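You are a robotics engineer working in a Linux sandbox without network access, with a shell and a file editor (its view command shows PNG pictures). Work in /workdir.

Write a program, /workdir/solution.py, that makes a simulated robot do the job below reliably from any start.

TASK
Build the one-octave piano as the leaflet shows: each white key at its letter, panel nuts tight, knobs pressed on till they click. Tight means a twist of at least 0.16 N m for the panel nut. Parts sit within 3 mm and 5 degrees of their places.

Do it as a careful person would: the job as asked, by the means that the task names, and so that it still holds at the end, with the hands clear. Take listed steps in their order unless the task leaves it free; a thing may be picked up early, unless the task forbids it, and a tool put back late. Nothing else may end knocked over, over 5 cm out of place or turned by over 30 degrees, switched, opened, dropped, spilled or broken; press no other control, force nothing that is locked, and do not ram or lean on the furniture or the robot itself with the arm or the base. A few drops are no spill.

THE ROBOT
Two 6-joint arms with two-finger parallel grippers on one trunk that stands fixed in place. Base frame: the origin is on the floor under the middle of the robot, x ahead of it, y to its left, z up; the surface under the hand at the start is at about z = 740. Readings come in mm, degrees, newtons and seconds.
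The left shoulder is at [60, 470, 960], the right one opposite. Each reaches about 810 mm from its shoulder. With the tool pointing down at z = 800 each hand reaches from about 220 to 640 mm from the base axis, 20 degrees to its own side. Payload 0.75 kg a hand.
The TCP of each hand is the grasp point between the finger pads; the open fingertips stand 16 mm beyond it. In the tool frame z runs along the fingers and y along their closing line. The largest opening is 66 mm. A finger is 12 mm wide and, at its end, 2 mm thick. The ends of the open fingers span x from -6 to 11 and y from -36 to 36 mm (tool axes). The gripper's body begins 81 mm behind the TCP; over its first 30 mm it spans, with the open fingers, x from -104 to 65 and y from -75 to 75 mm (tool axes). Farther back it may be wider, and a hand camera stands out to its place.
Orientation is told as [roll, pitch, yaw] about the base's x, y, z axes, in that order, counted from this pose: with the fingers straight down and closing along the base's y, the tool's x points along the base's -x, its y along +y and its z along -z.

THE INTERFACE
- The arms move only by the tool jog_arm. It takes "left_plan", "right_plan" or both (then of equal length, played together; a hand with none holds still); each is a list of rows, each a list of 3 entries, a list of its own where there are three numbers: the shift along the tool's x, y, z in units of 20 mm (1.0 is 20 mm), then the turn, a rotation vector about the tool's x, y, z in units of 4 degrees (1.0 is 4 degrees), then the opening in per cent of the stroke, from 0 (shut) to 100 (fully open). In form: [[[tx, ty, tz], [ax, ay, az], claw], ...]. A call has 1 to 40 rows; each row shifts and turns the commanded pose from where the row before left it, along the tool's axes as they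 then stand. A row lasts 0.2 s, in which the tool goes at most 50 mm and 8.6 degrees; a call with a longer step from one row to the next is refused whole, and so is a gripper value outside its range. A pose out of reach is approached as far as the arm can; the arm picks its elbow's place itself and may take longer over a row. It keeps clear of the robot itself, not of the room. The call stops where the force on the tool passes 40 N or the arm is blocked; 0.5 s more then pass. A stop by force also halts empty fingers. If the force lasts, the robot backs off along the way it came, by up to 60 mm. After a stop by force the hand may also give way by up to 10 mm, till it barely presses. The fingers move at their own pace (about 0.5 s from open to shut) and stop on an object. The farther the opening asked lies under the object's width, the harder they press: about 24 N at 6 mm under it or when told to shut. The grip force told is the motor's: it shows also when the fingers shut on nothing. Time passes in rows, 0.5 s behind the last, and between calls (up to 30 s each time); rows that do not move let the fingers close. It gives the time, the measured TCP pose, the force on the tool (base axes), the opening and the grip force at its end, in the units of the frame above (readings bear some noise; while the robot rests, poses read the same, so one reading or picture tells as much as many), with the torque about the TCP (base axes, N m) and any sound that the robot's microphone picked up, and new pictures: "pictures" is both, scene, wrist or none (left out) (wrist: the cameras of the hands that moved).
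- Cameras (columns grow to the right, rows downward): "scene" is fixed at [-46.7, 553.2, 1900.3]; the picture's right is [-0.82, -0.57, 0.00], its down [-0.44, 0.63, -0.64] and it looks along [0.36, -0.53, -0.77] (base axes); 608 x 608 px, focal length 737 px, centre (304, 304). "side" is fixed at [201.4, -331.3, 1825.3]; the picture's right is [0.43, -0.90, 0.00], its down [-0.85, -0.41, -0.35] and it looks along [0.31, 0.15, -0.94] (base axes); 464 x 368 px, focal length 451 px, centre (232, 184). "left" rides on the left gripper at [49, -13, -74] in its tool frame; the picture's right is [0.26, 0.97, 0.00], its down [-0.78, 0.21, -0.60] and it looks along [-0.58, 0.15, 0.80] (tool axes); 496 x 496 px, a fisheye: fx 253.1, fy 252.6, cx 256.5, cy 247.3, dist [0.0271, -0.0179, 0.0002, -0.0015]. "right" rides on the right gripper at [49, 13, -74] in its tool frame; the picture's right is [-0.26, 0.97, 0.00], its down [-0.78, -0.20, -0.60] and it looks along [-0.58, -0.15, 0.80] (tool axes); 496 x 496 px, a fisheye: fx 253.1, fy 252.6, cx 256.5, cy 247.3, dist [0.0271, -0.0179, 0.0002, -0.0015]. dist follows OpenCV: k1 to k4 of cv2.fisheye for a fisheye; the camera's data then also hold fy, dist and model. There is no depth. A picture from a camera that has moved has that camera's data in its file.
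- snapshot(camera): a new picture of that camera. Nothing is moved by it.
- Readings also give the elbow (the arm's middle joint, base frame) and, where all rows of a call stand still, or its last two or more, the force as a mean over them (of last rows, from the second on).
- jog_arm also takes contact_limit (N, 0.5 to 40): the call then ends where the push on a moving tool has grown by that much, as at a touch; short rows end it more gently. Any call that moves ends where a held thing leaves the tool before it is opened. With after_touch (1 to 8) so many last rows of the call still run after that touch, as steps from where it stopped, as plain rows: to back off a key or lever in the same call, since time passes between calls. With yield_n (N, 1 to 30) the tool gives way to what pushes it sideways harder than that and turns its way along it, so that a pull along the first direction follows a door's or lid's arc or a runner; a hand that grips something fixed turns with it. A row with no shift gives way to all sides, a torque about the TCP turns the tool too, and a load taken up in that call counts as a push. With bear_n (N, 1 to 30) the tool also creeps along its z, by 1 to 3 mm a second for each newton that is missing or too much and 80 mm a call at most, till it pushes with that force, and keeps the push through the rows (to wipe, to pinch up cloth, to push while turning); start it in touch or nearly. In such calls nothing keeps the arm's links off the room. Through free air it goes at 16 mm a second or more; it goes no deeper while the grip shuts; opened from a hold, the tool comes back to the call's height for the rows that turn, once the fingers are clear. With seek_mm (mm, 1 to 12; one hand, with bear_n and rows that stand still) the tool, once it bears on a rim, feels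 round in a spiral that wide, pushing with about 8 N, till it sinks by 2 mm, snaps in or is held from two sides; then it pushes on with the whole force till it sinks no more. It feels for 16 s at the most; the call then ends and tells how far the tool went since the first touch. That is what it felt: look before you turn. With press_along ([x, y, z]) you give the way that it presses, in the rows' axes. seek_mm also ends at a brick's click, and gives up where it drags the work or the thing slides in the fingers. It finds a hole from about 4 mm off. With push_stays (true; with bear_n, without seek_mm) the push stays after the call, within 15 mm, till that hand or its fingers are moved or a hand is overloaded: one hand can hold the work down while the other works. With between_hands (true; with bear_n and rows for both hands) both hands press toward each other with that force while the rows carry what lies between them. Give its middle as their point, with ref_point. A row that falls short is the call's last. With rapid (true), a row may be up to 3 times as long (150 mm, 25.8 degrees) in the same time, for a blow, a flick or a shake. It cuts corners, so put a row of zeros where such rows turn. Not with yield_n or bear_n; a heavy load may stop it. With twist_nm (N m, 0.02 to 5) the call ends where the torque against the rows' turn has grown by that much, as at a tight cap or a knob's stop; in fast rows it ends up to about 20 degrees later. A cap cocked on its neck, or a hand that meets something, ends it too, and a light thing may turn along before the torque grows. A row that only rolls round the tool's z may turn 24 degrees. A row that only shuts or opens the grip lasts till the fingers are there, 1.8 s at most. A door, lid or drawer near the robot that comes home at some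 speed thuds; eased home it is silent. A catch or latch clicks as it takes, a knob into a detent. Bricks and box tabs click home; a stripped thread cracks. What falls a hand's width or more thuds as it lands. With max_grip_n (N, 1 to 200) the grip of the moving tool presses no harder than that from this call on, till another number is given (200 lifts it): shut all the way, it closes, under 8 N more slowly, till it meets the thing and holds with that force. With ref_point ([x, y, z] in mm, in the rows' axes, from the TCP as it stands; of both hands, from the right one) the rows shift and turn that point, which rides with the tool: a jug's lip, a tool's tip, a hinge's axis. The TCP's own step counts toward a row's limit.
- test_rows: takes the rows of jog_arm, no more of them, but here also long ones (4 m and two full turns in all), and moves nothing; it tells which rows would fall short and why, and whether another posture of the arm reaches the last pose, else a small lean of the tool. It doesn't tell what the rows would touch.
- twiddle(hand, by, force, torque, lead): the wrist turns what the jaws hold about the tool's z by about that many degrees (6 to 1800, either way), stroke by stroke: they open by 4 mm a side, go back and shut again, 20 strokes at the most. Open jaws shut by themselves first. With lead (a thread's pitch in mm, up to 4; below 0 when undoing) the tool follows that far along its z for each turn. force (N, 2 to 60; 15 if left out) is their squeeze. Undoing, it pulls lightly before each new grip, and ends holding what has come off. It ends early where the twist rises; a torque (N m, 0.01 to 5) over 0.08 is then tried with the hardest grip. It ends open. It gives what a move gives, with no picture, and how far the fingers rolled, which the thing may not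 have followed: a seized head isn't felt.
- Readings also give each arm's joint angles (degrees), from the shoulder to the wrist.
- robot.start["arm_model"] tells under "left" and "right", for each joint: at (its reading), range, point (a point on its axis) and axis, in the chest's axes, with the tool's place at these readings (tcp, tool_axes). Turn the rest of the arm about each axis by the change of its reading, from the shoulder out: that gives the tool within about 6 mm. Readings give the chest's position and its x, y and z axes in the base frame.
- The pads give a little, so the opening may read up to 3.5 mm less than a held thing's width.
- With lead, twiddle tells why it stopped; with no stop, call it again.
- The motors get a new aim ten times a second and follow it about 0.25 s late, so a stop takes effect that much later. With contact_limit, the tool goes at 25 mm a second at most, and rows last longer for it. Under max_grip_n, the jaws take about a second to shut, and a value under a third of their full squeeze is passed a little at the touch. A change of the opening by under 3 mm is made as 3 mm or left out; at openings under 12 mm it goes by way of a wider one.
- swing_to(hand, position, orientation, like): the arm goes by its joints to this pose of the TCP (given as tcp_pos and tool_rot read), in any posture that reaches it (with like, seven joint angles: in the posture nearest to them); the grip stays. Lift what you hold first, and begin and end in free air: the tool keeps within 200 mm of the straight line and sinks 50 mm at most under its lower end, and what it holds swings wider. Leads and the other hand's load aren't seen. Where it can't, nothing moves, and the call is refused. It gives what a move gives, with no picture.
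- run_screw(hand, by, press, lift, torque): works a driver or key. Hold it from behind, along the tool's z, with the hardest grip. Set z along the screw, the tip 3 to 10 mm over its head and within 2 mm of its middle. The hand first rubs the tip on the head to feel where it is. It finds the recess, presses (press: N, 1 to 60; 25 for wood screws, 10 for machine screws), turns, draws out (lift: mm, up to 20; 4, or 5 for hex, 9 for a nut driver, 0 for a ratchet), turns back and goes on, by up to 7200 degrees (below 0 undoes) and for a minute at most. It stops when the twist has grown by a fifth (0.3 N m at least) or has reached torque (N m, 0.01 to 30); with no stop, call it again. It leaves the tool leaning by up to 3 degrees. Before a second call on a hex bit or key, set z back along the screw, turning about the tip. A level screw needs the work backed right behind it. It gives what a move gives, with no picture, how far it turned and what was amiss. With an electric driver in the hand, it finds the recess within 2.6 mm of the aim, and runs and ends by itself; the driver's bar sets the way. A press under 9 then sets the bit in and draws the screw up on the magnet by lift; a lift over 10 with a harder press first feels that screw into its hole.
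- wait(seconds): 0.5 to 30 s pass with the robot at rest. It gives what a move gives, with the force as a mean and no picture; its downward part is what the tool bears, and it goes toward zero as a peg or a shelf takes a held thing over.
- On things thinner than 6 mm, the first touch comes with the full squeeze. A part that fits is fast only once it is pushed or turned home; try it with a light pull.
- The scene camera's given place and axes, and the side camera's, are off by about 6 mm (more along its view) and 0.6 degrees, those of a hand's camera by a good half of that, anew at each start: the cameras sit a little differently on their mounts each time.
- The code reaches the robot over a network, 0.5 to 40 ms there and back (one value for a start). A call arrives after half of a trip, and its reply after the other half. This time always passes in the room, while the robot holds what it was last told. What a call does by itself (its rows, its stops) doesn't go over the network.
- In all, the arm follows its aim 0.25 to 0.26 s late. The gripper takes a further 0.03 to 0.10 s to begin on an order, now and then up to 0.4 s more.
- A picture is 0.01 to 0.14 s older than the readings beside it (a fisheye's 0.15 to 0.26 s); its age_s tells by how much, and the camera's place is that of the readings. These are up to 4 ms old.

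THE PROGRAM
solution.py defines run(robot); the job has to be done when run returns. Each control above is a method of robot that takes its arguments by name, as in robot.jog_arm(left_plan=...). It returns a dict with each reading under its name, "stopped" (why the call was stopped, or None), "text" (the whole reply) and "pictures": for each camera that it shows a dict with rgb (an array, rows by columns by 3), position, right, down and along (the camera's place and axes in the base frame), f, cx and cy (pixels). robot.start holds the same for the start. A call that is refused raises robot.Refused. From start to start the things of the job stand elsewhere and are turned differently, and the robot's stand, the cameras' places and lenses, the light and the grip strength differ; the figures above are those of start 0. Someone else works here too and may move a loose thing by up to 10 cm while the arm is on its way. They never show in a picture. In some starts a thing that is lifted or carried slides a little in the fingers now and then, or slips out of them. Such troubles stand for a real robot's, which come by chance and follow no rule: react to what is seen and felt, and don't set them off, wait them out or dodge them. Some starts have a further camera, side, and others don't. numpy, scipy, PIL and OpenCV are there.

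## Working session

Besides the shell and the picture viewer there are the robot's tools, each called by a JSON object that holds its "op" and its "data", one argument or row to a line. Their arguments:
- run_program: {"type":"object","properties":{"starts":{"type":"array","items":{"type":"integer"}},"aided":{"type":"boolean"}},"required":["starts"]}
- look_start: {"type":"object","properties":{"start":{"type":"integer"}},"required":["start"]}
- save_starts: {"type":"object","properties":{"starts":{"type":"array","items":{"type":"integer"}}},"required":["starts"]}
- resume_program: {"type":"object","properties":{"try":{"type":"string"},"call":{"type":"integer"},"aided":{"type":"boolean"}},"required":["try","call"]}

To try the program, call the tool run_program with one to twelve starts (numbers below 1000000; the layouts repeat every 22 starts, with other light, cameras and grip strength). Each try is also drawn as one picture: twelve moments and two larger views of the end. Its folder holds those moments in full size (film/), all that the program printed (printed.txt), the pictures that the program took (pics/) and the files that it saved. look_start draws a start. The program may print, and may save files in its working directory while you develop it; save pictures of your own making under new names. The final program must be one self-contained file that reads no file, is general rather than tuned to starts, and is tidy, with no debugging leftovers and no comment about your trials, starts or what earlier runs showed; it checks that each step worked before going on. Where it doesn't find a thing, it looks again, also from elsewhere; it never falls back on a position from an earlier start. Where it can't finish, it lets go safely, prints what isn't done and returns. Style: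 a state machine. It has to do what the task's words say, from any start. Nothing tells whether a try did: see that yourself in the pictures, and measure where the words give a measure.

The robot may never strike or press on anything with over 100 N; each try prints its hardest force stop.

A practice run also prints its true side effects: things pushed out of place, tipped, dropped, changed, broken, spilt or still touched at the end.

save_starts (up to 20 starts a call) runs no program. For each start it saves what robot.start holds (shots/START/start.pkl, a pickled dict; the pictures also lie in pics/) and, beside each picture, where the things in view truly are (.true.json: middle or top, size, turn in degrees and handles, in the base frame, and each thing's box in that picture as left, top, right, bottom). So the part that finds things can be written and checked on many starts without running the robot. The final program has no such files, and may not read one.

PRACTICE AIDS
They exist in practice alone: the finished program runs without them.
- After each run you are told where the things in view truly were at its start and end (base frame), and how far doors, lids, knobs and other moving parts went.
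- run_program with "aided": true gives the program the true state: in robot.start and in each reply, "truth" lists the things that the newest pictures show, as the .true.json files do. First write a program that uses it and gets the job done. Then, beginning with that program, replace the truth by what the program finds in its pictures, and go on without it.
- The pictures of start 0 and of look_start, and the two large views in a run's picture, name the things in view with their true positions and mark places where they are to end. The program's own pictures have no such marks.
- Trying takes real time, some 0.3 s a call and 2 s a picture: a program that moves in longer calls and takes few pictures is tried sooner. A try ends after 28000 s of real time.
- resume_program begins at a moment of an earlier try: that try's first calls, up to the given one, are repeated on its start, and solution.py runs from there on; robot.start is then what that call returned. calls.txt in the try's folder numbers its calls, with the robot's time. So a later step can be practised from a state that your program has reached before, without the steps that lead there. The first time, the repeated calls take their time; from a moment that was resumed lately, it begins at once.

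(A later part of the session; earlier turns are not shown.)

```bash
cd /workdir; cat lib/20_vision.py
```

```text
# ---------------------------------------------------------------- pictures

LENS_RADIUS, HUE = 282, 1.7
FINGER_WIRE = np.array([(17.9, 20.1, -28.6), (8.67, 1.75, 16), (8.67, 0, 16), (-1.26, 0, 16), (-17.8, 4.5, -30.6)])
FINGER_HULLS = [[(8.7, 0, 16), (8.7, 1.8, 16), (-1.3, 0, 16), (-1.3, 1.8, 16),
                 (20.5, 25.6, -41), (20.5, 4, -41), (-26, 5, -54), (-26, 25, -54)],
                [(x, y, z) for x, z in arc(16.5, -48, 11, 11, 0, 360, 12) for y in (5.5, 27)],
                list(itertools.product((-24, 20.5), (5.5, 25.6), (-54, -74)))]


class View:
    """One picture of a hand camera, with its fisheye lens and a mask of the pixels that show the room."""

    def __init__(self, data):
        self.rgb = np.asarray(data['rgb'], np.float32)
        self.focal, self.centre = np.array([data['f'], data['fy']]), np.array([data['cx'], data['cy']])
        self.dist, self.size = data['dist'], np.array(self.rgb.shape[1::-1])
        u, _, vt = np.linalg.svd(np.array([data['right'], data['down'], data['along']]).T)
        self.told = frame(u @ vt, data['position'])
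        self.angles = np.linspace(0, 1.5, 600)
        self.free = np.zeros(self.rgb.shape[:2], np.uint8)
        cv2.circle(self.free, tuple(int(c) for c in self.centre), LENS_RADIUS, 1, -1)
        self.free[:2] = self.free[-2:] = self.free[:, :2] = self.free[:, -2:] = 0
        self.blurred = {0: self.rgb}

    def bend(self, t):
        k, s = self.dist, t * t
        return t * (1 + s * (k[0] + s * (k[1] + s * (k[2] + s * k[3]))))

    def project(self, X):
        r = np.hypot(X[..., :1], X[..., 1:2]) + 1e-9
        return X[..., :2] * (self.bend(np.minimum(np.arctan2(r, X[..., 2:]), 1.5)) / r) * self.focal + self.centre

    def rays(self, uv):
        m = (uv - self.centre) / self.focal
        r = np.hypot(m[..., :1], m[..., 1:]) + 1e-9
        t = np.interp(r, self.bend(self.angles), self.angles)
        return np.concatenate([m / r * np.sin(t), np.cos(t)], -1)

    def sees(self, uv):
        x, y = (np.clip(uv[..., i] + 0.5, 0, self.size[i] - 1).astype(int) for i in (0, 1))
        return self.free[y, x] > 0

    def colours(self, uv, blur=0):
        if blur not in self.blurred:
            self.blurred[blur] = cv2.GaussianBlur(self.rgb, (0, 0), blur)
        return cv2.remap(self.blurred[blur], uv.astype(np.float32), None, cv2.INTER_CUBIC, borderMode=cv2.BORDER_REPLICATE)

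    def hide_hand(self, mount, gap):
        rows, columns = np.indices(self.size[::-1] // 4) * 4 + 1.5
        body = self.rays(np.dstack([columns, rows])) @ mount[2, :3] < 0.17
        mask = cv2.resize(body.astype(np.uint8), tuple(self.size), interpolation=cv2.INTER_NEAREST)
        for hull in FINGER_HULLS:
            P, u = np.array(hull) + (0, gap / 2, 0), np.linspace(0, 0.5, 4)[:, None, None, None]
            P = (P * u + P[:, None] * (1 - u)).reshape(-1, 3)
            for side in (-1, 1):
                uv = self.project(apply(inv(mount), P * (1, side, 1)))
                cv2.fillConvexPoly(mask, cv2.convexHull(np.round(uv).astype(np.int32)), 1)
        self.free[cv2.dilate(mask, np.ones((7, 7), np.uint8)) > 0] = 0


def calibrate_mount(views, told, gap):
    """The camera's true pose on the tool, from the outline of the open fingers."""
    points, ahead, sides = [], [], []
    for side in (-1, 1):
        wire = (FINGER_WIRE + (0, gap / 2, 0)) * (1, side, 1)
        for a, u in ((0, np.linspace(0.06, 0.94, 14)), (2, np.linspace(0.15, 0.85, 5)), (3, np.linspace(0.06, 0.94, 14))):
            points += [wire[a] + k * (wire[a + 1] - wire[a]) for k in u]
            ahead += [wire[a] + (k + 0.01) * (wire[a + 1] - wire[a]) for k in u]
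            sides += [[side]] * len(u)

    def image(v, P=np.array(points)):
        return views[0].project(apply(inv(told @ twist(v)), P))

    def brightness(uv, blur):
        return np.mean([view.colours(uv, blur).mean(2) for view in views], 0)

    along = image(np.zeros(6), np.array(ahead)) - image(np.zeros(6))
    normal = along[:, ::-1] * (-1, 1) * sides / norm(along)[:, None]
    guesses = [np.array([x, y, z, 0, 0, 0]) for x in range(-12, 13) for y in range(-12, 13) for z in (-5, 0, 5)]
    uv = np.array([image(v) for v in guesses])
    step = np.sqrt(np.abs(brightness(uv + 3 * normal, 1.5)) + 1) - np.sqrt(np.abs(brightness(uv - 3 * normal, 1.5)) + 1)
    v = guesses[np.clip(step, -1, 2.5).sum(1).argmax()]
    for reach in (8, 5, 3, 2):
        offsets, uv = np.arange(-reach, reach + 0.1, 0.25), image(v)
        slope = 4 * np.gradient(brightness(uv[:, None] + offsets[:, None] * normal[:, None], 0.7), axis=1)
        best = offsets[slope.argmax(1)]
        weight, edge = np.clip(slope.max(1) / 8, 0, 1) * (np.abs(best) < reach - 0.2), uv + best[:, None] * normal
        v = least_squares(lambda v: np.r_[((image(v) - edge) * normal).sum(1) * weight / 0.3, v / (6, 6, 7, 0.5, 0.5, 0.5)],
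                          v, loss='soft_l1', x_scale='jac').x
    return told @ twist(v)


def render(scene, rays):
    """Cast rays (camera axes) into a list of (shape, pose in the camera); give distance, thing and face."""
    far, thing, face = np.full(len(rays), np.inf), np.full(len(rays), -1), np.zeros(len(rays), int)
    for i, (shape, T) in enumerate(scene):
        middle = apply(T, shape.middle)
        room = middle @ middle - shape.radius ** 2
        k = np.flatnonzero(rays @ middle > (math.sqrt(room) if room > 0 else -np.inf))
        if len(k):
            t, f = shape.cast(inv(T)[:3, 3], rays[k] @ T[:3, :3])
            nearer = t < far[k]
            k = k[nearer]
            far[k], thing[k], face[k] = t[nearer], i, f[nearer]
    return far, thing, face


def palette(scene):
    """Expected colour of every face of the scene (the table's comes first) and each thing's first row."""
    parts = [np.array([PAINT['table']], float)] + [shape.colours(inv(T)[:3, 3]) for shape, T in scene]
    return np.vstack(parts), np.r_[np.cumsum([len(p) for p in parts])[:-1], 0]


class Probes:
    """Short lines across the edges that a scene should show, each matched along itself with the picture."""
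    HALF = 8

    def __init__(self, view, scene, which, scale, reach, learn=()):
        self.place(view, scene, which, scale)
        wide = int(round(2 * reach / scale))
        self.shifts = np.arange(-wide, wide + 1) * scale / 2
        self.score, self.strength = np.zeros((len(self.uv), len(self.shifts))), np.zeros(len(self.uv))
        if len(self.uv):
            self.match(view, scene, scale, wide, learn)

    def place(self, view, scene, which, scale):
        """Choose the edge points that are in sight, and find how their pictures move with their things."""
        rows = []
        for i in which:
            shape, T = scene[i]
            P, tangent, trust = shape.outline(inv(T)[:3, 3])
            X = apply(T, P)
            uv = view.project(X)
            along = view.project(X + 0.1 * tangent @ T[:3, :3].T) - uv
            length = norm(along)
            k = np.flatnonzero(view.sees(uv) & (X[:, 2] > 5) & (length > 0.03 * view.focal[0] / norm(X)))
            normal = along[k, ::-1] * (-1, 1) / length[k, None]
            heading = np.arctan2(normal[:, 1], normal[:, 0]) % np.pi // (np.pi / 4)
            slope = 10 * ((view.project(X[k, None] + 0.1 * T[:3, :3].T) - uv[k, None]) * normal[:, None]).sum(2)
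            rows.append(np.c_[uv[k], normal, norm(X[k]), np.full(len(k), i), heading, trust[k],
                              slope, np.radians(np.cross(P[k], slope))])
        A = np.vstack(rows)
        sides = A[:, None, :2] + np.array([[-0.3], [0.3]]) * A[:, None, 2:4]
        far, thing, _ = (v.reshape(-1, 2) for v in render(scene, view.rays(sides).reshape(-1, 3)))
        A = A[(np.abs(far.min(1) - A[:, 4]) < 0.6 + 0.012 * A[:, 4]) & (thing == A[:, 5:6]).any(1)]
        cell = np.c_[A[:, :2] // max(4, 2 * scale), A[:, 5:7]] @ (1e6, 1e3, 10, 1)
        A = A[np.unique(cell, return_index=True)[1]]
        A = A[view.sees(A[:, None, :2] + scale * np.array([[-3], [0], [3]]) * A[:, None, 2:4]).all(1)]
        self.uv, self.normal, self.thing, self.trust, self.slope = A[:, :2], A[:, 2:4], A[:, 5].astype(int), A[:, 7], A[:, 8:]

    def match(self, view, scene, scale, wide, learn):
        """Correlate the expected colour steps with the picture at every shift; the things to learn take their colours from it."""
        half, n = self.HALF, len(self.uv)
        line = self.uv[:, None] + (np.arange(-half - wide, half + wide)[:, None] + 0.5) * scale / 2 * self.normal[:, None]
        _, thing, face = render(scene, view.rays(line[:, wide:-wide]).reshape(-1, 3))
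        colours, first = palette(scene)
        ids = (first[thing] + face).reshape(n, -1)
        aside = self.normal[:, None, ::-1] * (-1, 1) * scale
        seen = sum(view.colours(line + k * aside, 0 if scale <= 1 else 0.6 * scale) for k in (-1, 0, 1)) / 3
        if len(learn):
            here, pure = seen[:, wide:-wide], np.zeros(ids.shape, bool)
            pure[:, 3:-3] = (ids[:, 3:-3] == ids[:, :-6]) & (ids[:, 3:-3] == ids[:, 6:])
            pure &= np.isin(thing, [-1, *learn]).reshape(n, -1)
            total = np.stack([np.bincount(ids[pure], here[pure][:, c], len(colours)) for c in range(3)], 1)
            colours = total + 4 * colours * here.mean((0, 1)) / colours[ids].mean((0, 1))
            colours /= np.bincount(ids[pure], minlength=len(colours))[:, None] + 4
        colours, seen = (HUE * c - (HUE - 1) * c.mean(-1, keepdims=True) for c in (colours, seen))
        model = gaussian_filter1d(colours[ids], 1.7, axis=1, mode='nearest')
        window = np.exp(-0.5 * (np.arange(1 - half, half) / 3.6) ** 2)
        expected = np.diff(model, axis=1) / (model.mean((1, 2)) + 8)[:, None, None]
        level = uniform_filter1d(seen.mean(2), 2 * half, axis=1)[:, half:half + 2 * wide + 1] + 8
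        slopes = np.diff(gaussian_filter1d(seen, 0.8, axis=1), axis=1)
        power = (expected ** 2).sum(2) @ window
        match = np.einsum('nsck,nkc->ns', sliding_window_view(slopes, len(window), axis=1), expected * window[:, None]) / level
        found = sliding_window_view((slopes ** 2).sum(2), len(window), axis=1) @ window / level ** 2
        self.score = 1.12 * match / np.sqrt((power[:, None] + 1e-3) * (found + 0.25 * power[:, None] + 1e-3))
        self.score *= view.sees(line[:, half:half + 2 * wide + 1])
        self.strength = self.trust * power / (power + 0.012)

    def nearest(self, at, spread):
        """The best match of each probe near the given shifts: its shift and its weight."""
        n, s = np.arange(len(at)), self.score
        peak = np.zeros(s.shape, bool)
        peak[:, 1:-1] = (s[:, 1:-1] >= s[:, :-2]) & (s[:, 1:-1] > s[:, 2:])
        quality = np.clip((s - 0.35) / 0.45, 0, 1.2) * peak
        k = np.clip((quality * np.exp(-0.5 * ((self.shifts - at[:, None]) / spread) ** 2)).argmax(1), 1, len(self.shifts) - 2)
        a, b, c = s[n, k - 1], s[n, k], s[n, k + 1]
        found = self.shifts[k] + np.clip(0.5 * (c - a) / np.maximum(2 * b - a - c, 1e-6), -0.5, 0.5) * (self.shifts[1] - self.shifts[0])
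        return found, np.minimum(quality[n, k], 1) * self.strength / (1 + ((found - at) / (0.6 * spread)) ** 2) ** 2

    def agreement(self, at, i):
        """Which share of a thing's edges the picture bears out at these shifts, along and across it, and how many there are."""
        mine = self.thing == i
        good, strength, slope = self.nearest(at, 3.0)[1][mine], self.strength[mine], self.slope[mine, :2] ** 2
        share, facing = good.sum() / (strength.sum() + 1), slope / (slope.sum(1, keepdims=True) + 1e-9)
        return min(share, 1.6 * ((good @ facing + 3 * share) / (strength @ facing + 3)).min()), strength.sum()

    def best_of(self, twists, count):
        """The twists of a single thing that bring its edges onto the best matches."""
        k = np.round((twists @ self.slope.T - self.shifts[0]) / (self.shifts[1] - self.shifts[0])).astype(int)
        gain = np.pad(np.clip(self.score, 0, 1) ** 2 * self.strength[:, None], ((0, 0), (1, 1)))
        return twists[np.argsort(-gain[np.arange(len(gain)), np.clip(k + 1, 0, gain.shape[1] - 1)].sum(1))[:count]]


STAGES = ((4, 24), (2, 10), (1, 4.5))


def spreads(scale, reach):
    return np.geomspace(0.7 * reach, 0.9 * scale, 5)


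def fit(view, shape, T, sigma, others=(), about=np.eye(4)):
    """Fit one shape from the pose T in the camera, known to sigma in some frame of it; give pose, agreement and edge count."""
    freedom, start, scatter = adjoint(about) * sigma, T, True
    stiffness = np.linalg.inv(freedom @ freedom.T)
    doubt = 2 * (max(sigma[:3]) + math.radians(max(sigma[3:])) * shape.radius) * view.focal[0] / norm(T[:3, 3])
    for (scale, reach), finer in zip(STAGES + STAGES[-1:], (14, 5, 0, 0)):
        if doubt < finer:
            continue
        probes = Probes(view, [(shape, T), *others], [0], scale, reach)
        J, v, prior = probes.slope, np.zeros(6), untwist(inv(start) @ T)
        if len(J) < 4:
            return T, 0.0, 0.0
        if scatter:
            v, scatter = probes.best_of(np.random.default_rng(0).normal(size=(3000, 6)) @ freedom.T, 1)[0], False
            reach = 3 * scale
        for spread in spreads(scale, reach):
            found, w = probes.nearest(J @ v, spread)
            weighted = J.T * w / scale ** 2
            v = np.linalg.solve(weighted @ J + stiffness, weighted @ found - stiffness @ prior)
        T = T @ twist(v)
    return (T, *probes.agreement(J @ v, 0))


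def tone_of(rgb):
    """Colours on a scale where shadows count little and hue much."""
    level = np.log(np.maximum(rgb, 0) + 12)
    return 2.2 * level - 1.6 * level.mean(-1, keepdims=True)


def likeness(view, shape, T, box, others=()):
    """How well the colours inside a box (x0, x1, y0, y1, z) of a shape correlate with the picture."""
    X = np.stack(np.broadcast_arrays(np.linspace(box[0], box[1], 36), np.linspace(box[2], box[3], 36)[:, None], box[4]), -1)
    X, scene = apply(T, X), [(shape, T), *others]
    uv = view.project(X)
    _, thing, face = render(scene, (X / norm(X)[..., None]).reshape(-1, 3))
    colours, first = palette(scene)
    pixel = np.maximum(norm(uv[18, 1] - uv[18, 0]), 0.1), np.maximum(norm(uv[1, 18] - uv[0, 18]), 0.1)
    model = cv2.GaussianBlur(colours[first[thing] + face].reshape(36, 36, 3), (0, 0), 0.9 / pixel[0], sigmaY=0.9 / pixel[1])
    ok = view.sees(uv)
    if ok.mean() < 0.7:
        return 0.0
    a, b = (c[ok] - c[ok].mean(0) for c in (tone_of(model), tone_of(view.colours(uv, 0.6))))
    return (a * b).sum() / math.sqrt((a * a).sum() * (b * b).sum() + 1e-6)


class TopView:
    """A picture laid flat on the table, as colour contrast, with the known things wiped out."""
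    PITCH, RANGE = 2.0, 280.0

    def __init__(self, view, camera, scene, height):
        self.origin = np.r_[camera[:2, 3] + 90 * camera[:2, 2], TABLE_Z + height]
        ticks = np.arange(-self.RANGE, self.RANGE + 1, self.PITCH)
        W = np.stack(np.broadcast_arrays(ticks, ticks[:, None], 0), -1) + self.origin
        X = apply(inv(camera), W)
        uv, distance = view.project(X), norm(X)
        taken = render(scene, (X / distance[..., None]).reshape(-1, 3))[1].reshape(distance.shape) >= 0
        clear = view.sees(uv) & (camera[2, 3] - self.origin[2] > 0.5 * distance)
        self.clear = clear & (cv2.dilate(taken.astype(np.uint8), np.ones((3, 3), np.uint8)) == 0)
        tone = tone_of(view.colours(uv, 0.6))
        weight = self.clear[..., None].astype(np.float32)
        tone = (tone - np.median(tone[self.clear], 0) if self.clear.any() else tone) * weight
        around = cv2.blur(tone, (21, 21)) / (cv2.blur(weight, (21, 21))[..., None] + 0.05)
        self.image = (tone + (1 - weight) * around).astype(np.float32)

    def template(self, shape):
        x, y = (np.arange(-n, n + 1) * self.PITCH for n in np.round((shape.hi[:2] + 7) / self.PITCH))
        X = np.stack(np.broadcast_arrays(x, y[:, None], -2000.0), -1).reshape(-1, 3)
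        far, face = shape.cast(np.array([0, 0, 2000.0]), X / norm(X)[:, None])
        colours = np.where(np.isfinite(far)[:, None], shape.faces[face], PAINT['table']).reshape(len(y), len(x), 3)
        tone = cv2.GaussianBlur(tone_of(colours), (0, 0), 0.8)
        return (tone - tone.mean((0, 1))).astype(np.float32)

    def candidates(self, shape, count, least=0.4):
        """The places (x, y, yaw) that look most like the shape from above."""
        template, n = self.template(shape), len(self.image)
        size, power = template.shape[1::-1], float((template ** 2).sum())
        best, best_yaw = np.zeros((n, n), np.float32), np.zeros((n, n))
        for yaw in [0] if shape.round else range(0, 180, 10):
            M = cv2.getRotationMatrix2D(((n - 1) / 2, (n - 1) / 2), yaw, 1)
            image = cv2.warpAffine(self.image, M, (n, n))
            energy = cv2.transform(cv2.blur(image ** 2, size) - cv2.blur(image, size) ** 2, np.ones((1, 3))) * size[0] * size[1]
            for half, pattern in ((0, template), (180, template[::-1, ::-1].copy())):
                match = np.zeros((n, n), np.float32)
                match[size[1] // 2:-(size[1] // 2), size[0] // 2:-(size[0] // 2)] = cv2.matchTemplate(image, pattern, cv2.TM_CCORR)
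                score = cv2.warpAffine(match / np.sqrt(power * (np.maximum(energy, 0) + 0.2 * power)), M, (n, n), flags=cv2.WARP_INVERSE_MAP)
                best_yaw[score > best] = yaw + half
                best = np.maximum(best, score)
        best *= cv2.dilate(self.clear.astype(np.uint8), np.ones((9, 9), np.uint8))
        places = []
        while len(places) < count and best.max() > least:
            row, column = np.unravel_index(best.argmax(), best.shape)
            places.append((*(self.origin[:2] + np.array([column, row]) * self.PITCH - self.RANGE), best_yaw[row, column]))
            box = cv2.boxPoints(((float(column), float(row)), size, best_yaw[row, column]))
            cv2.fillConvexPoly(best, np.round(box).astype(np.int32), 0)
        return places
```

```bash
cd /workdir; ls runs | tail -20; cat tools/lg.py tools/v.py tools/vv.py tools/dj.py tools/ed.py tools/st.py
```

```text
026_start3
026_start4
026_start6
026_start7
026_start9
027_start11
027_start12
027_start13
027_start14
027_start15
027_start16
027_start18
027_start19
027_start20
027_start21
027_start3
027_start8
028_start0
028_start1
028_start2
"""lg.py run from to : compact log"""
import sys,re
run,a,b=sys.argv[1],int(sys.argv[2]),int(sys.argv[3]); pat=sys.argv[4] if len(sys.argv)>4 else None
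for l in open(f'/workdir/runs/{run}/log.txt'):
    m=re.match(r'\[(\d+) (\d+)s\] (.*)',l)
    if not m: print(l.rstrip()); continue
    if a<=int(m[1])<=b:
        t=m[3]
        if pat and not re.search(pat,t): continue
        if t.startswith('CALL'):
            if 'stopped' not in t and 'heard' not in t: continue
            t='CALL '+' | '.join(x for x in t.split(' | ') if 'stopped' in x or 'heard' in x)[:110]
        t=re.sub(r'-?\d+\.\d+',lambda x:('%.1f'%float(x[0])) if not re.search(r'(case|twists)',t) else x[0],t); t=re.sub(r'\s+',' ',t).replace('[ ','[').replace(' ]',']').replace('. ',' ').replace('poor: ','' if t.rstrip().endswith('poor:') else 'poor:')
        print(m[1],t[:230])
exec(open('/workdir/tools/dj.py').read())
# v.py run name[:x0,y0,x1,y1] ...   (plain and overlay)
run=sys.argv[1]; ims=[]; mode=os.environ.get('M','po'); S=float(os.environ.get('S',1))
for a in sys.argv[2:]:
    n,_,b=a.partition(':'); w,hand,v,f=look(run,n); box=eval(b) if b else None
    if 'o' in mode: w.look(hand,v,f)
    if 'p' in mode: ims.append(draw(v,[],S,box,mask=False))
    if 'o' in mode: ims.append(draw(v,w.others(hand),S,box))
montage(ims,'/workdir/tmp/a.png',max(1,int(1500//ims[0].shape[1])))
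exec(open('/workdir/tools/dj.py').read())
# vv.py RUNNO start:call ... : crop round the focus thing after observe (O=1) or the full look
R=int(os.environ.get('R',90)); S=float(os.environ.get('S',2)); ims=[]
for a in sys.argv[2:]:
    s,n=a.split(':'); w,hand,v,f=look(f'{sys.argv[1]}_start{s}','%04d_'%int(n))
    c=v.project(apply(inv(hand.camera)@f.pose,f.shape.middle)) if f is not None and f.local is not None else np.array([248,248]); c=np.clip(c,R,496-R)
    w.observe(hand,v) if os.environ.get('O') else w.look(hand,v,f)
    if f is not None: print(a,f.part.name,'%.2f/%d'%(f.agreement,f.edges),f.found)
    ims.append(draw(v,w.others(hand),S,(c[0]-R,c[1]-R,c[0]+R,c[1]+R),mask=False)[:int(2*R*S)-1,:int(2*R*S)-1])
montage(ims,'/workdir/tmp/a.png',max(1,int(1500//ims[0].shape[1])))
exec(open('/workdir/tools/dl.py').read())
exec(open('/workdir/src/dev.py').read().split('class _Robot')[0])
def job(path): return _load(glob.glob('/workdir/runs/'+path+'*')[0],None)[0]
def lastjob(run): return _load(sorted(glob.glob(f'/workdir/runs/{run}/state/*'),key=os.path.getmtime)[-1],None)[0]
def look(run,name):
    w,hand,data,free,focus=_load(glob.glob(f'/workdir/runs/{run}/look/*{name}*')[0],None); v=View(data); v.free=np.unpackbits(free)[:v.free.size].reshape(v.free.shape); return w,hand,v,focus
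W='/workdir/lib/40_world.py'; A='/workdir/lib/50_arm.py'; P='/workdir/lib/60_plan.py'; J='/workdir/lib/70_job.py'; V='/workdir/lib/20_vision.py'; K='/workdir/lib/15_kit.py'; H='/workdir/lib/00_head.py'; S='/workdir/lib/10_shapes.py'; D='/workdir/src/dev.py'
def sub(f,a,b,n=1):
    s=open(f).read(); assert s.count(a)>=1,(f,a); assert n==0 or s.count(a)==n,(f,a,s.count(a)); open(f,'w').write(s.replace(a,b))
def between(f,a,b,new):
    s=open(f).read(); assert s.count(a)==1,(a,s.count(a)); i=s.index(a); j=s.index(b,i+1) if b else len(s); open(f,'w').write(s[:i]+new+s[j:])
"""st.py RUNPREFIX : one line a start: tries per fit, troubles"""
import sys,re,glob
for d in sorted(glob.glob(f'/workdir/runs/{sys.argv[1]}_start*'),key=lambda d:int(d.split('start')[-1])):
    out=[]; cur=None; last=''; tr=[]
    for l in open(d+'/log.txt'):
        m=re.match(r'\[(\d+) (\d+)s\] (.*)',l)
        if not m:
            tr.append(l.strip()[:100]); continue
        t=m[3].strip(); last=m[1]+'/'+m[2]+'s'
        if re.match(r'[A-Z_]{3,} ',t) and not t.startswith(('CALL','TROUBLE')):
            s=t.split()[0]; name=re.sub(r'wide key C','W',t[len(s)+1:]); name=re.sub(r'black key ','b',name); name=re.sub(r'key |contact |top | knob','',name).replace(' nut','N').split(' ')[0]
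            if s=='FIT': cur=[name,0]; out.append(cur)
            elif s in('PULL','SET_DOWN','FIND','RECOVER'): out.append([dict(PULL='pull',SET_DOWN='>',FIND='FIND'+m[1],RECOVER='')[s],1])
        if re.match(r'h [\d.]+ ',t) and cur is not None:
            h=float(t.split()[1]); 
            if len(cur)==2: cur.append(h)
            if h==cur[2]: cur[1]+=1
        if t.startswith('TROUBLE'): out.append(['{%s %s}'%(m[1],re.sub(r'the |right |arm was stopped |; the commanded.*|stopped in row \d+ \(\w+ hand\): ','',t[8:])[:44]),1])
        if t.startswith('look') and re.search(r' -[a-z]',t): out.append(['[%s %s]'%(m[1],' '.join(re.findall(r' ([-+][a-z][^-+]*?)(?= [-+]| poor| key \w=>)',t))),1])
        if t.startswith('twists'): out.append(['tw%.2f'%sorted(eval(t[7:]))[-2:][0],1])
        if t.startswith('end'): last+=' '+t[4:]
    print(d.split('_')[-1],last,'::',' '.join(o[0]+('*%d'%o[1] if o[1]>1 else '') for o in out if o[0]),*tr[-3:])
```

```bash
cd /workdir; python tools/lg.py 027_start12 560 660 | cut -c1-220
```

```text
561 look 0561_127 r 0.9s jump 0.5 case 0.64/723 black key 4 0.86/96 
565  down [0.5 0.9 -1.1]
569  down [-0.8 1.1 0.0]
571 FIT black key 4 
575 look 0575_128 r 0.9s jump 0.5 case 0.79/1336 black key 4 0.86/57 
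575  in hand [0.7 -0.0 -0.1 -0.2 0.1 0.1] to seat [-1.0 1.8 32.7 -3.5 0.3 -0.1]
576  h 25.6 [0.4 0.1 -0.4 0.3 0.2 -0.2] [-4.4 -3.7 0.7] 9.7
577  h 20.6 [1.4 0.1 0.8 1.3 0.1 0.9] [-4.4 -2.9 0.7] 9.7
577 look 0577_129 r 0.9s jump 0.2 case 0.77/1265 black key 4 0.85/59 
577  in hand [0.7 -0.0 -0.2 -0.3 0.4 0.1] to seat [1.3 0.2 22.0 -1.8 0.3 -0.2]
578  h 15.6 [0.3 0.4 0.3 0.3 0.4 0.2] [-5.4 -2.9 0.7] 9.7
579  h 11.6 [-0.2 -0.2 0.8 -0.1 -0.2 0.8] [-3.8 -2.1 1.2] 9.7
580  h 10.1 [0.6 -0.9 1.9 0.8 -0.9 2.1] [-0.4 -0.6 3.1] 9.7
581  h 8.6 [0.8 -0.2 2.9 1 -0.2 3.0] [-1.7 -1.6 6.] 9.7
581 look 0581_130 r 0.8s jump 0.0 case 0.73/1161 black key 4 0.81/57 
581  in hand [0.7 -0.0 -0.3 -0.4 0.4 0.2] to seat [0.8 -0.2 11.7 -0.2 -0.1 0.2]
581  sockets [0.7 -0.2 11.6 0.9 -0.2 11.8]
582 look 0582_131 r 0.9s jump 0.2 case 0.76/1305 black key 4 0.82/59 
582  in hand [0.7 -0.0 -0.3 -0.4 0.3 0.2] to seat [-1.2 1.6 28.2 -2.4 0.5 -0.]
583  h 25.6 [0 0.8 0.3 0.1 0.8 0.1] [-4.4 -3.4 0.7] 9.7
584  h 20.6 [-0.5 0.3 0.8 -0.4 0.3 0.9] [-4.9 -3.8 -0.3] 9.7
584 look 0584_132 r 0.8s jump 0.2 case 0.75/1258 black key 4 0.80/57 
584  in hand [0.7 -0.0 -0.4 -0.5 0.3 0.2] to seat [-0.3 0.4 22.0 -1.4 0.4 0.1]
585  h 15.6 [-0.3 0.3 -1.1 -0.2 0.3 -1.1] [-4.3 -3.8 1.2] 9.7
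586  h 11.6 [0.7 -0.4 0.2 0.9 -0.4 0.1] [-5.2 -3.4 0.8] 9.7
587  h 10.1 [0.1 0.0 0.8 0.1 0.0 0.8] [3.9 3.1 -1.8] 9.7
588  h 8.6 [-0.1 1.4 -0.9 -0.1 1.4 -1.2] [-1.2 -1.9 1.8] 9.7
588 look 0588_133 r 0.8s jump 0.1 case 0.73/1127 black key 4 0.63/57 
588  in hand [0.6 -0.0 -0.3 -0.5 0.3 0.2] to seat [-0.2 1.3 7.4 0.3 -0.0 -0.0]
588  sockets [-0.2 1.3 7.7 -0.2 1.3 7.4]
589  h 7.2 [0.6 -0.1 -0.1 0.5 -0.1 -0.3] [-6.8 -4.8 1.4] 9.7
590  h 5.8 [0.5 -0.1 1.3 0.4 -0.1 1.1] [-0.4 0 1.3] 9.7
591  h 4.3 [-0.4 1.2 -1.6 -0.4 1.2 -1.9] [-3.4 -2.2 0.4] 9.7
592  h 2.9 [-0.8 1.1 -0.1 -0.8 1.1 -0.4] [0.8 0.7 -1.8] 9.7
593  h 1.4 [0.3 0.2 0.1 0.2 0.2 0.1] [1.1 1 2.1] 9.7
594  h 0.0 [0.1 0.2 0.8 0.2 0.2 0.7] [-2.6 -2.2 3.8] 9.7
594 look 0594_134 r 0.8s jump 0.2 case 0.73/1093 black key 4 0.63/58 
594  in hand [0.6 -0.0 -0.3 -0.5 0.3 0.2] to seat [0.2 0.3 0.9 0.0 -0.1 0.1]
594  sockets [0.2 0.3 0.9 0.2 0.3 0.9]
596 CHECK black key 4 
598 look 0598_135 r 1.4s jump 0.6 case 0.75/1653 black key 4 0.64/104 +black key 5 
598  seated [-0.6 -1.4 2.3 -1.8 1.9 -0.0] 0.6/104
598 PICK black key 4 right tip [0 0 15.4] lean -10 head -90 span 11 open 23 
599 look 0599_136 r 0.3s jump 0.4 case 0.75/1610 black key 4 0.64/100 poor:black key 5 0.32/32
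603  down [-0.2 0.4 -0.2]
605 FIT black key 4 
606 look 0606_137 r 0.4s jump 0.4 case 0.78/1327 black key 4 0.59/65 poor:black key 5 0.25/35
606  in hand [-0.9 0 0.9 0.1 -0.5 0.] to seat [-0.5 1.2 30.9 -2.6 0.4 -0.0]
607  h 25.6 [0.4 -0.3 -0.8 0.4 -0.3 -0.8] [-3.4 -3.2 0.4] 10.1
608  h 20.6 [-0.3 0.2 0.2 -0.4 0.2 -0.1] [-4 -3.2 0.3] 10.1
608 look 0608_138 r 0.6s jump 0.3 case 0.76/1277 black key 4 0.72/59 
608  in hand [-1.3 -0.1 1.5 0.4 -0.9 0.0] to seat [0.0 0.6 20.3 -0.6 -0.3 0.0]
609  h 15.6 [-0.7 0.9 -0.0 -0.6 0.9 -0.3] [-3.3 -2.4 0.] 10.1
610  h 11.6 [-0.5 0.9 0.1 -0.4 0.9 -0.1] [-3.6 -3.2 0.6] 10.1
611  h 10.1 [0.2 -0.2 1.2 0.5 -0.2 1.2] [0 -0.6 4.] 10.1
612  h 8.6 [0.2 -0.0 0.2 0.5 -0.0 0.2] [-0.7 -0.3 2.1] 10.1
612 look 0612_139 r 0.4s jump 0.3 case 0.76/1179 black key 4 0.69/59 
612  in hand [-1.3 -0.1 1.7 0.5 -1.2 0.1] to seat [0.3 -0.1 8.9 0.2 -0.1 0.3]
612  sockets [0.1 -0.1 9 0.4 -0.1 8.8]
613  h 7.2 [0.2 -0.2 0.8 0.3 -0.2 0.6] [-0.1 -1.2 1.1] 10.1
614  h 5.8 [0.1 -0.3 1.8 0.2 -0.3 1.7] [-1.6 -2.3 4.] 10.1
615  h 4.3 [0.1 0.1 0.3 0.1 0.1 0.3] [-0.8 -0.3 1.5] 10.1
616  h 2.9 [-0.5 -0.0 -0.1 -0.4 -0.0 -0.2] [-4.4 -2.9 0.1] 10.1
617  h 1.4 [-0.3 -0.0 0.0 -0.2 -0.0 0.0] [0.3 0.1 1.9] 10.1
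618  h 0.0 [-0.3 -0.2 1.4 -0.1 -0.2 1.2] [-5.9 -5.3 4.8] 10.1
618 look 0618_140 r 0.4s jump 0.2 case 0.75/1120 black key 4 0.59/58 
618  in hand [-1.3 -0.1 1.7 0.4 -1.3 0.1] to seat [0.1 -0.0 1.2 0.3 0.1 0.1]
618  sockets [-0.0 -0.0 1.4 0.1 -0.0 1.1]
620 CHECK black key 4 
622 look 0622_141 r 0.9s jump 0.4 case 0.75/1643 black key 4 0.71/109 
622  seated [-1.0 -1.5 2.5 -2.2 3.2 -0.2] 0.7/109
622 PICK black key 4 right tip [0 0 15.4] lean -10 head -90 span 11 open 23 
625 look 0625_142 r 0.4s jump 0.3 case 0.75/1606 black key 4 0.62/99 poor:black key 5 0.29/31
629  down [-0.6 -0.6 0.2]
631 FIT black key 4 
632 look 0632_143 r 0.4s jump 0.3 case 0.78/1310 black key 4 0.74/61 poor:black key 5 0.30/44
632  in hand [-0.8 0 0.6 0.0 -0.9 0.2] to seat [-2.3 1.6 29.8 -1.9 0.7 -0.2]
633  h 25.6 [-0.3 -0.9 -0.3 -0.4 -0.9 -0.4] [-4.3 -2.4 0.9] 9.7
634  h 20.6 [0.0 -1.7 -0.2 0.1 -1.7 -0.2] [-5 -3.7 1.] 9.7
634 look 0634_144 r 0.3s jump 0.2 case 0.76/1248 black key 4 0.75/57 
634  in hand [-1.0 -0.0 0.9 0.1 -1.1 0.2] to seat [0.2 -1.4 20.5 -1.2 -0.2 0.1]
635  h 15.6 [0.7 -0.1 -0.6 0.7 -0.1 -0.6] [-3.8 -3 1.2] 9.7
636  h 11.6 [0.3 -0.1 -0.3 0.4 -0.1 -0.2] [-5.6 -4.3 1.3] 9.7
637  h 10.1 [0.5 0.0 -0.7 0.8 0.0 -0.5] [0.7 0.6 1.3] 9.7
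638  h 8.6 [0.4 0.0 0.2 0.6 0.0 0.2] [-3 -3 2.] 9.7
638 look 0638_145 r 0.4s jump 0.2 case 0.76/1179 black key 4 0.75/57 
638  in hand [-1.1 -0.0 1.1 0.0 -1.3 0.2] to seat [0.6 -0.0 8.5 0.1 0.1 0.3]
638  sockets [0.4 -0.0 8.5 0.7 -0.0 8.4]
639  h 7.2 [0.5 0.0 0.9 0.7 0.0 0.8] [1.8 2.2 0.3] 9.7
640  h 5.8 [-0.7 0.9 0.0 -0.5 0.9 0.] [-1.3 -0.9 0.2] 9.7
641  h 4.3 [0.2 -0.3 0.6 0.0 -0.3 0.7] [-3.9 -2 1.3] 9.7
642  h 2.9 [-0.4 0.5 -0.6 -0.5 0.5 -0.5] [-0.8 0.2 2.] 9.7
643  h 1.4 [0.3 0.1 -0.2 0.1 0.1 -0.1] [-4.2 -3.4 1.9] 9.7
644  h 0.0 [0.4 -0.1 1.1 0.3 -0.1 1.1] [-6.6 -4.1 4.3] 9.7
644 look 0644_146 r 0.3s jump 0.2 case 0.75/1096 black key 4 0.65/59 
644  in hand [-0.9 -0.0 1.1 -0.0 -1.4 0.2] to seat [0.2 -0.1 1.3 0.1 -0.0 -0.2]
644  sockets [0.4 -0.1 1.4 0.2 -0.1 1.3]
646 CHECK black key 4 
648 look 0648_147 r 0.7s jump 0.4 case 0.76/1614 black key 4 0.70/114 poor:black key 5 0.31/39
648  seated [-1.9 -1.5 2.6 -2.2 5.8 -0.2] 0.7/114
648 PICK black key 4 right tip [0 0 15.4] lean -10 head -90 span 11 open 23 
649 look 0649_148 r 0.3s jump 0.5 case 0.75/1572 black key 4 0.63/96 poor:black key 5 0.04/28
653  down [-0.9 1.2 0.4]
657  down [-0.5 0.7 -1.0]
659 FIT black key 4 
660 look 0660_149 r 0.4s jump 0.3 case 0.76/1347 black key 4 0.57/62 
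660  in hand [-0.8 0 2.1 0.0 -1.1 0.2] to seat [-0.2 2.7 31.1 -2.2 0.4 -0.3]
```

```bash
cd /workdir; M=po S=2.2 python tools/v.py 027_start12 0598_:80,100,400,400 0622_:80,100,400,400
```

```text
(no output)
```

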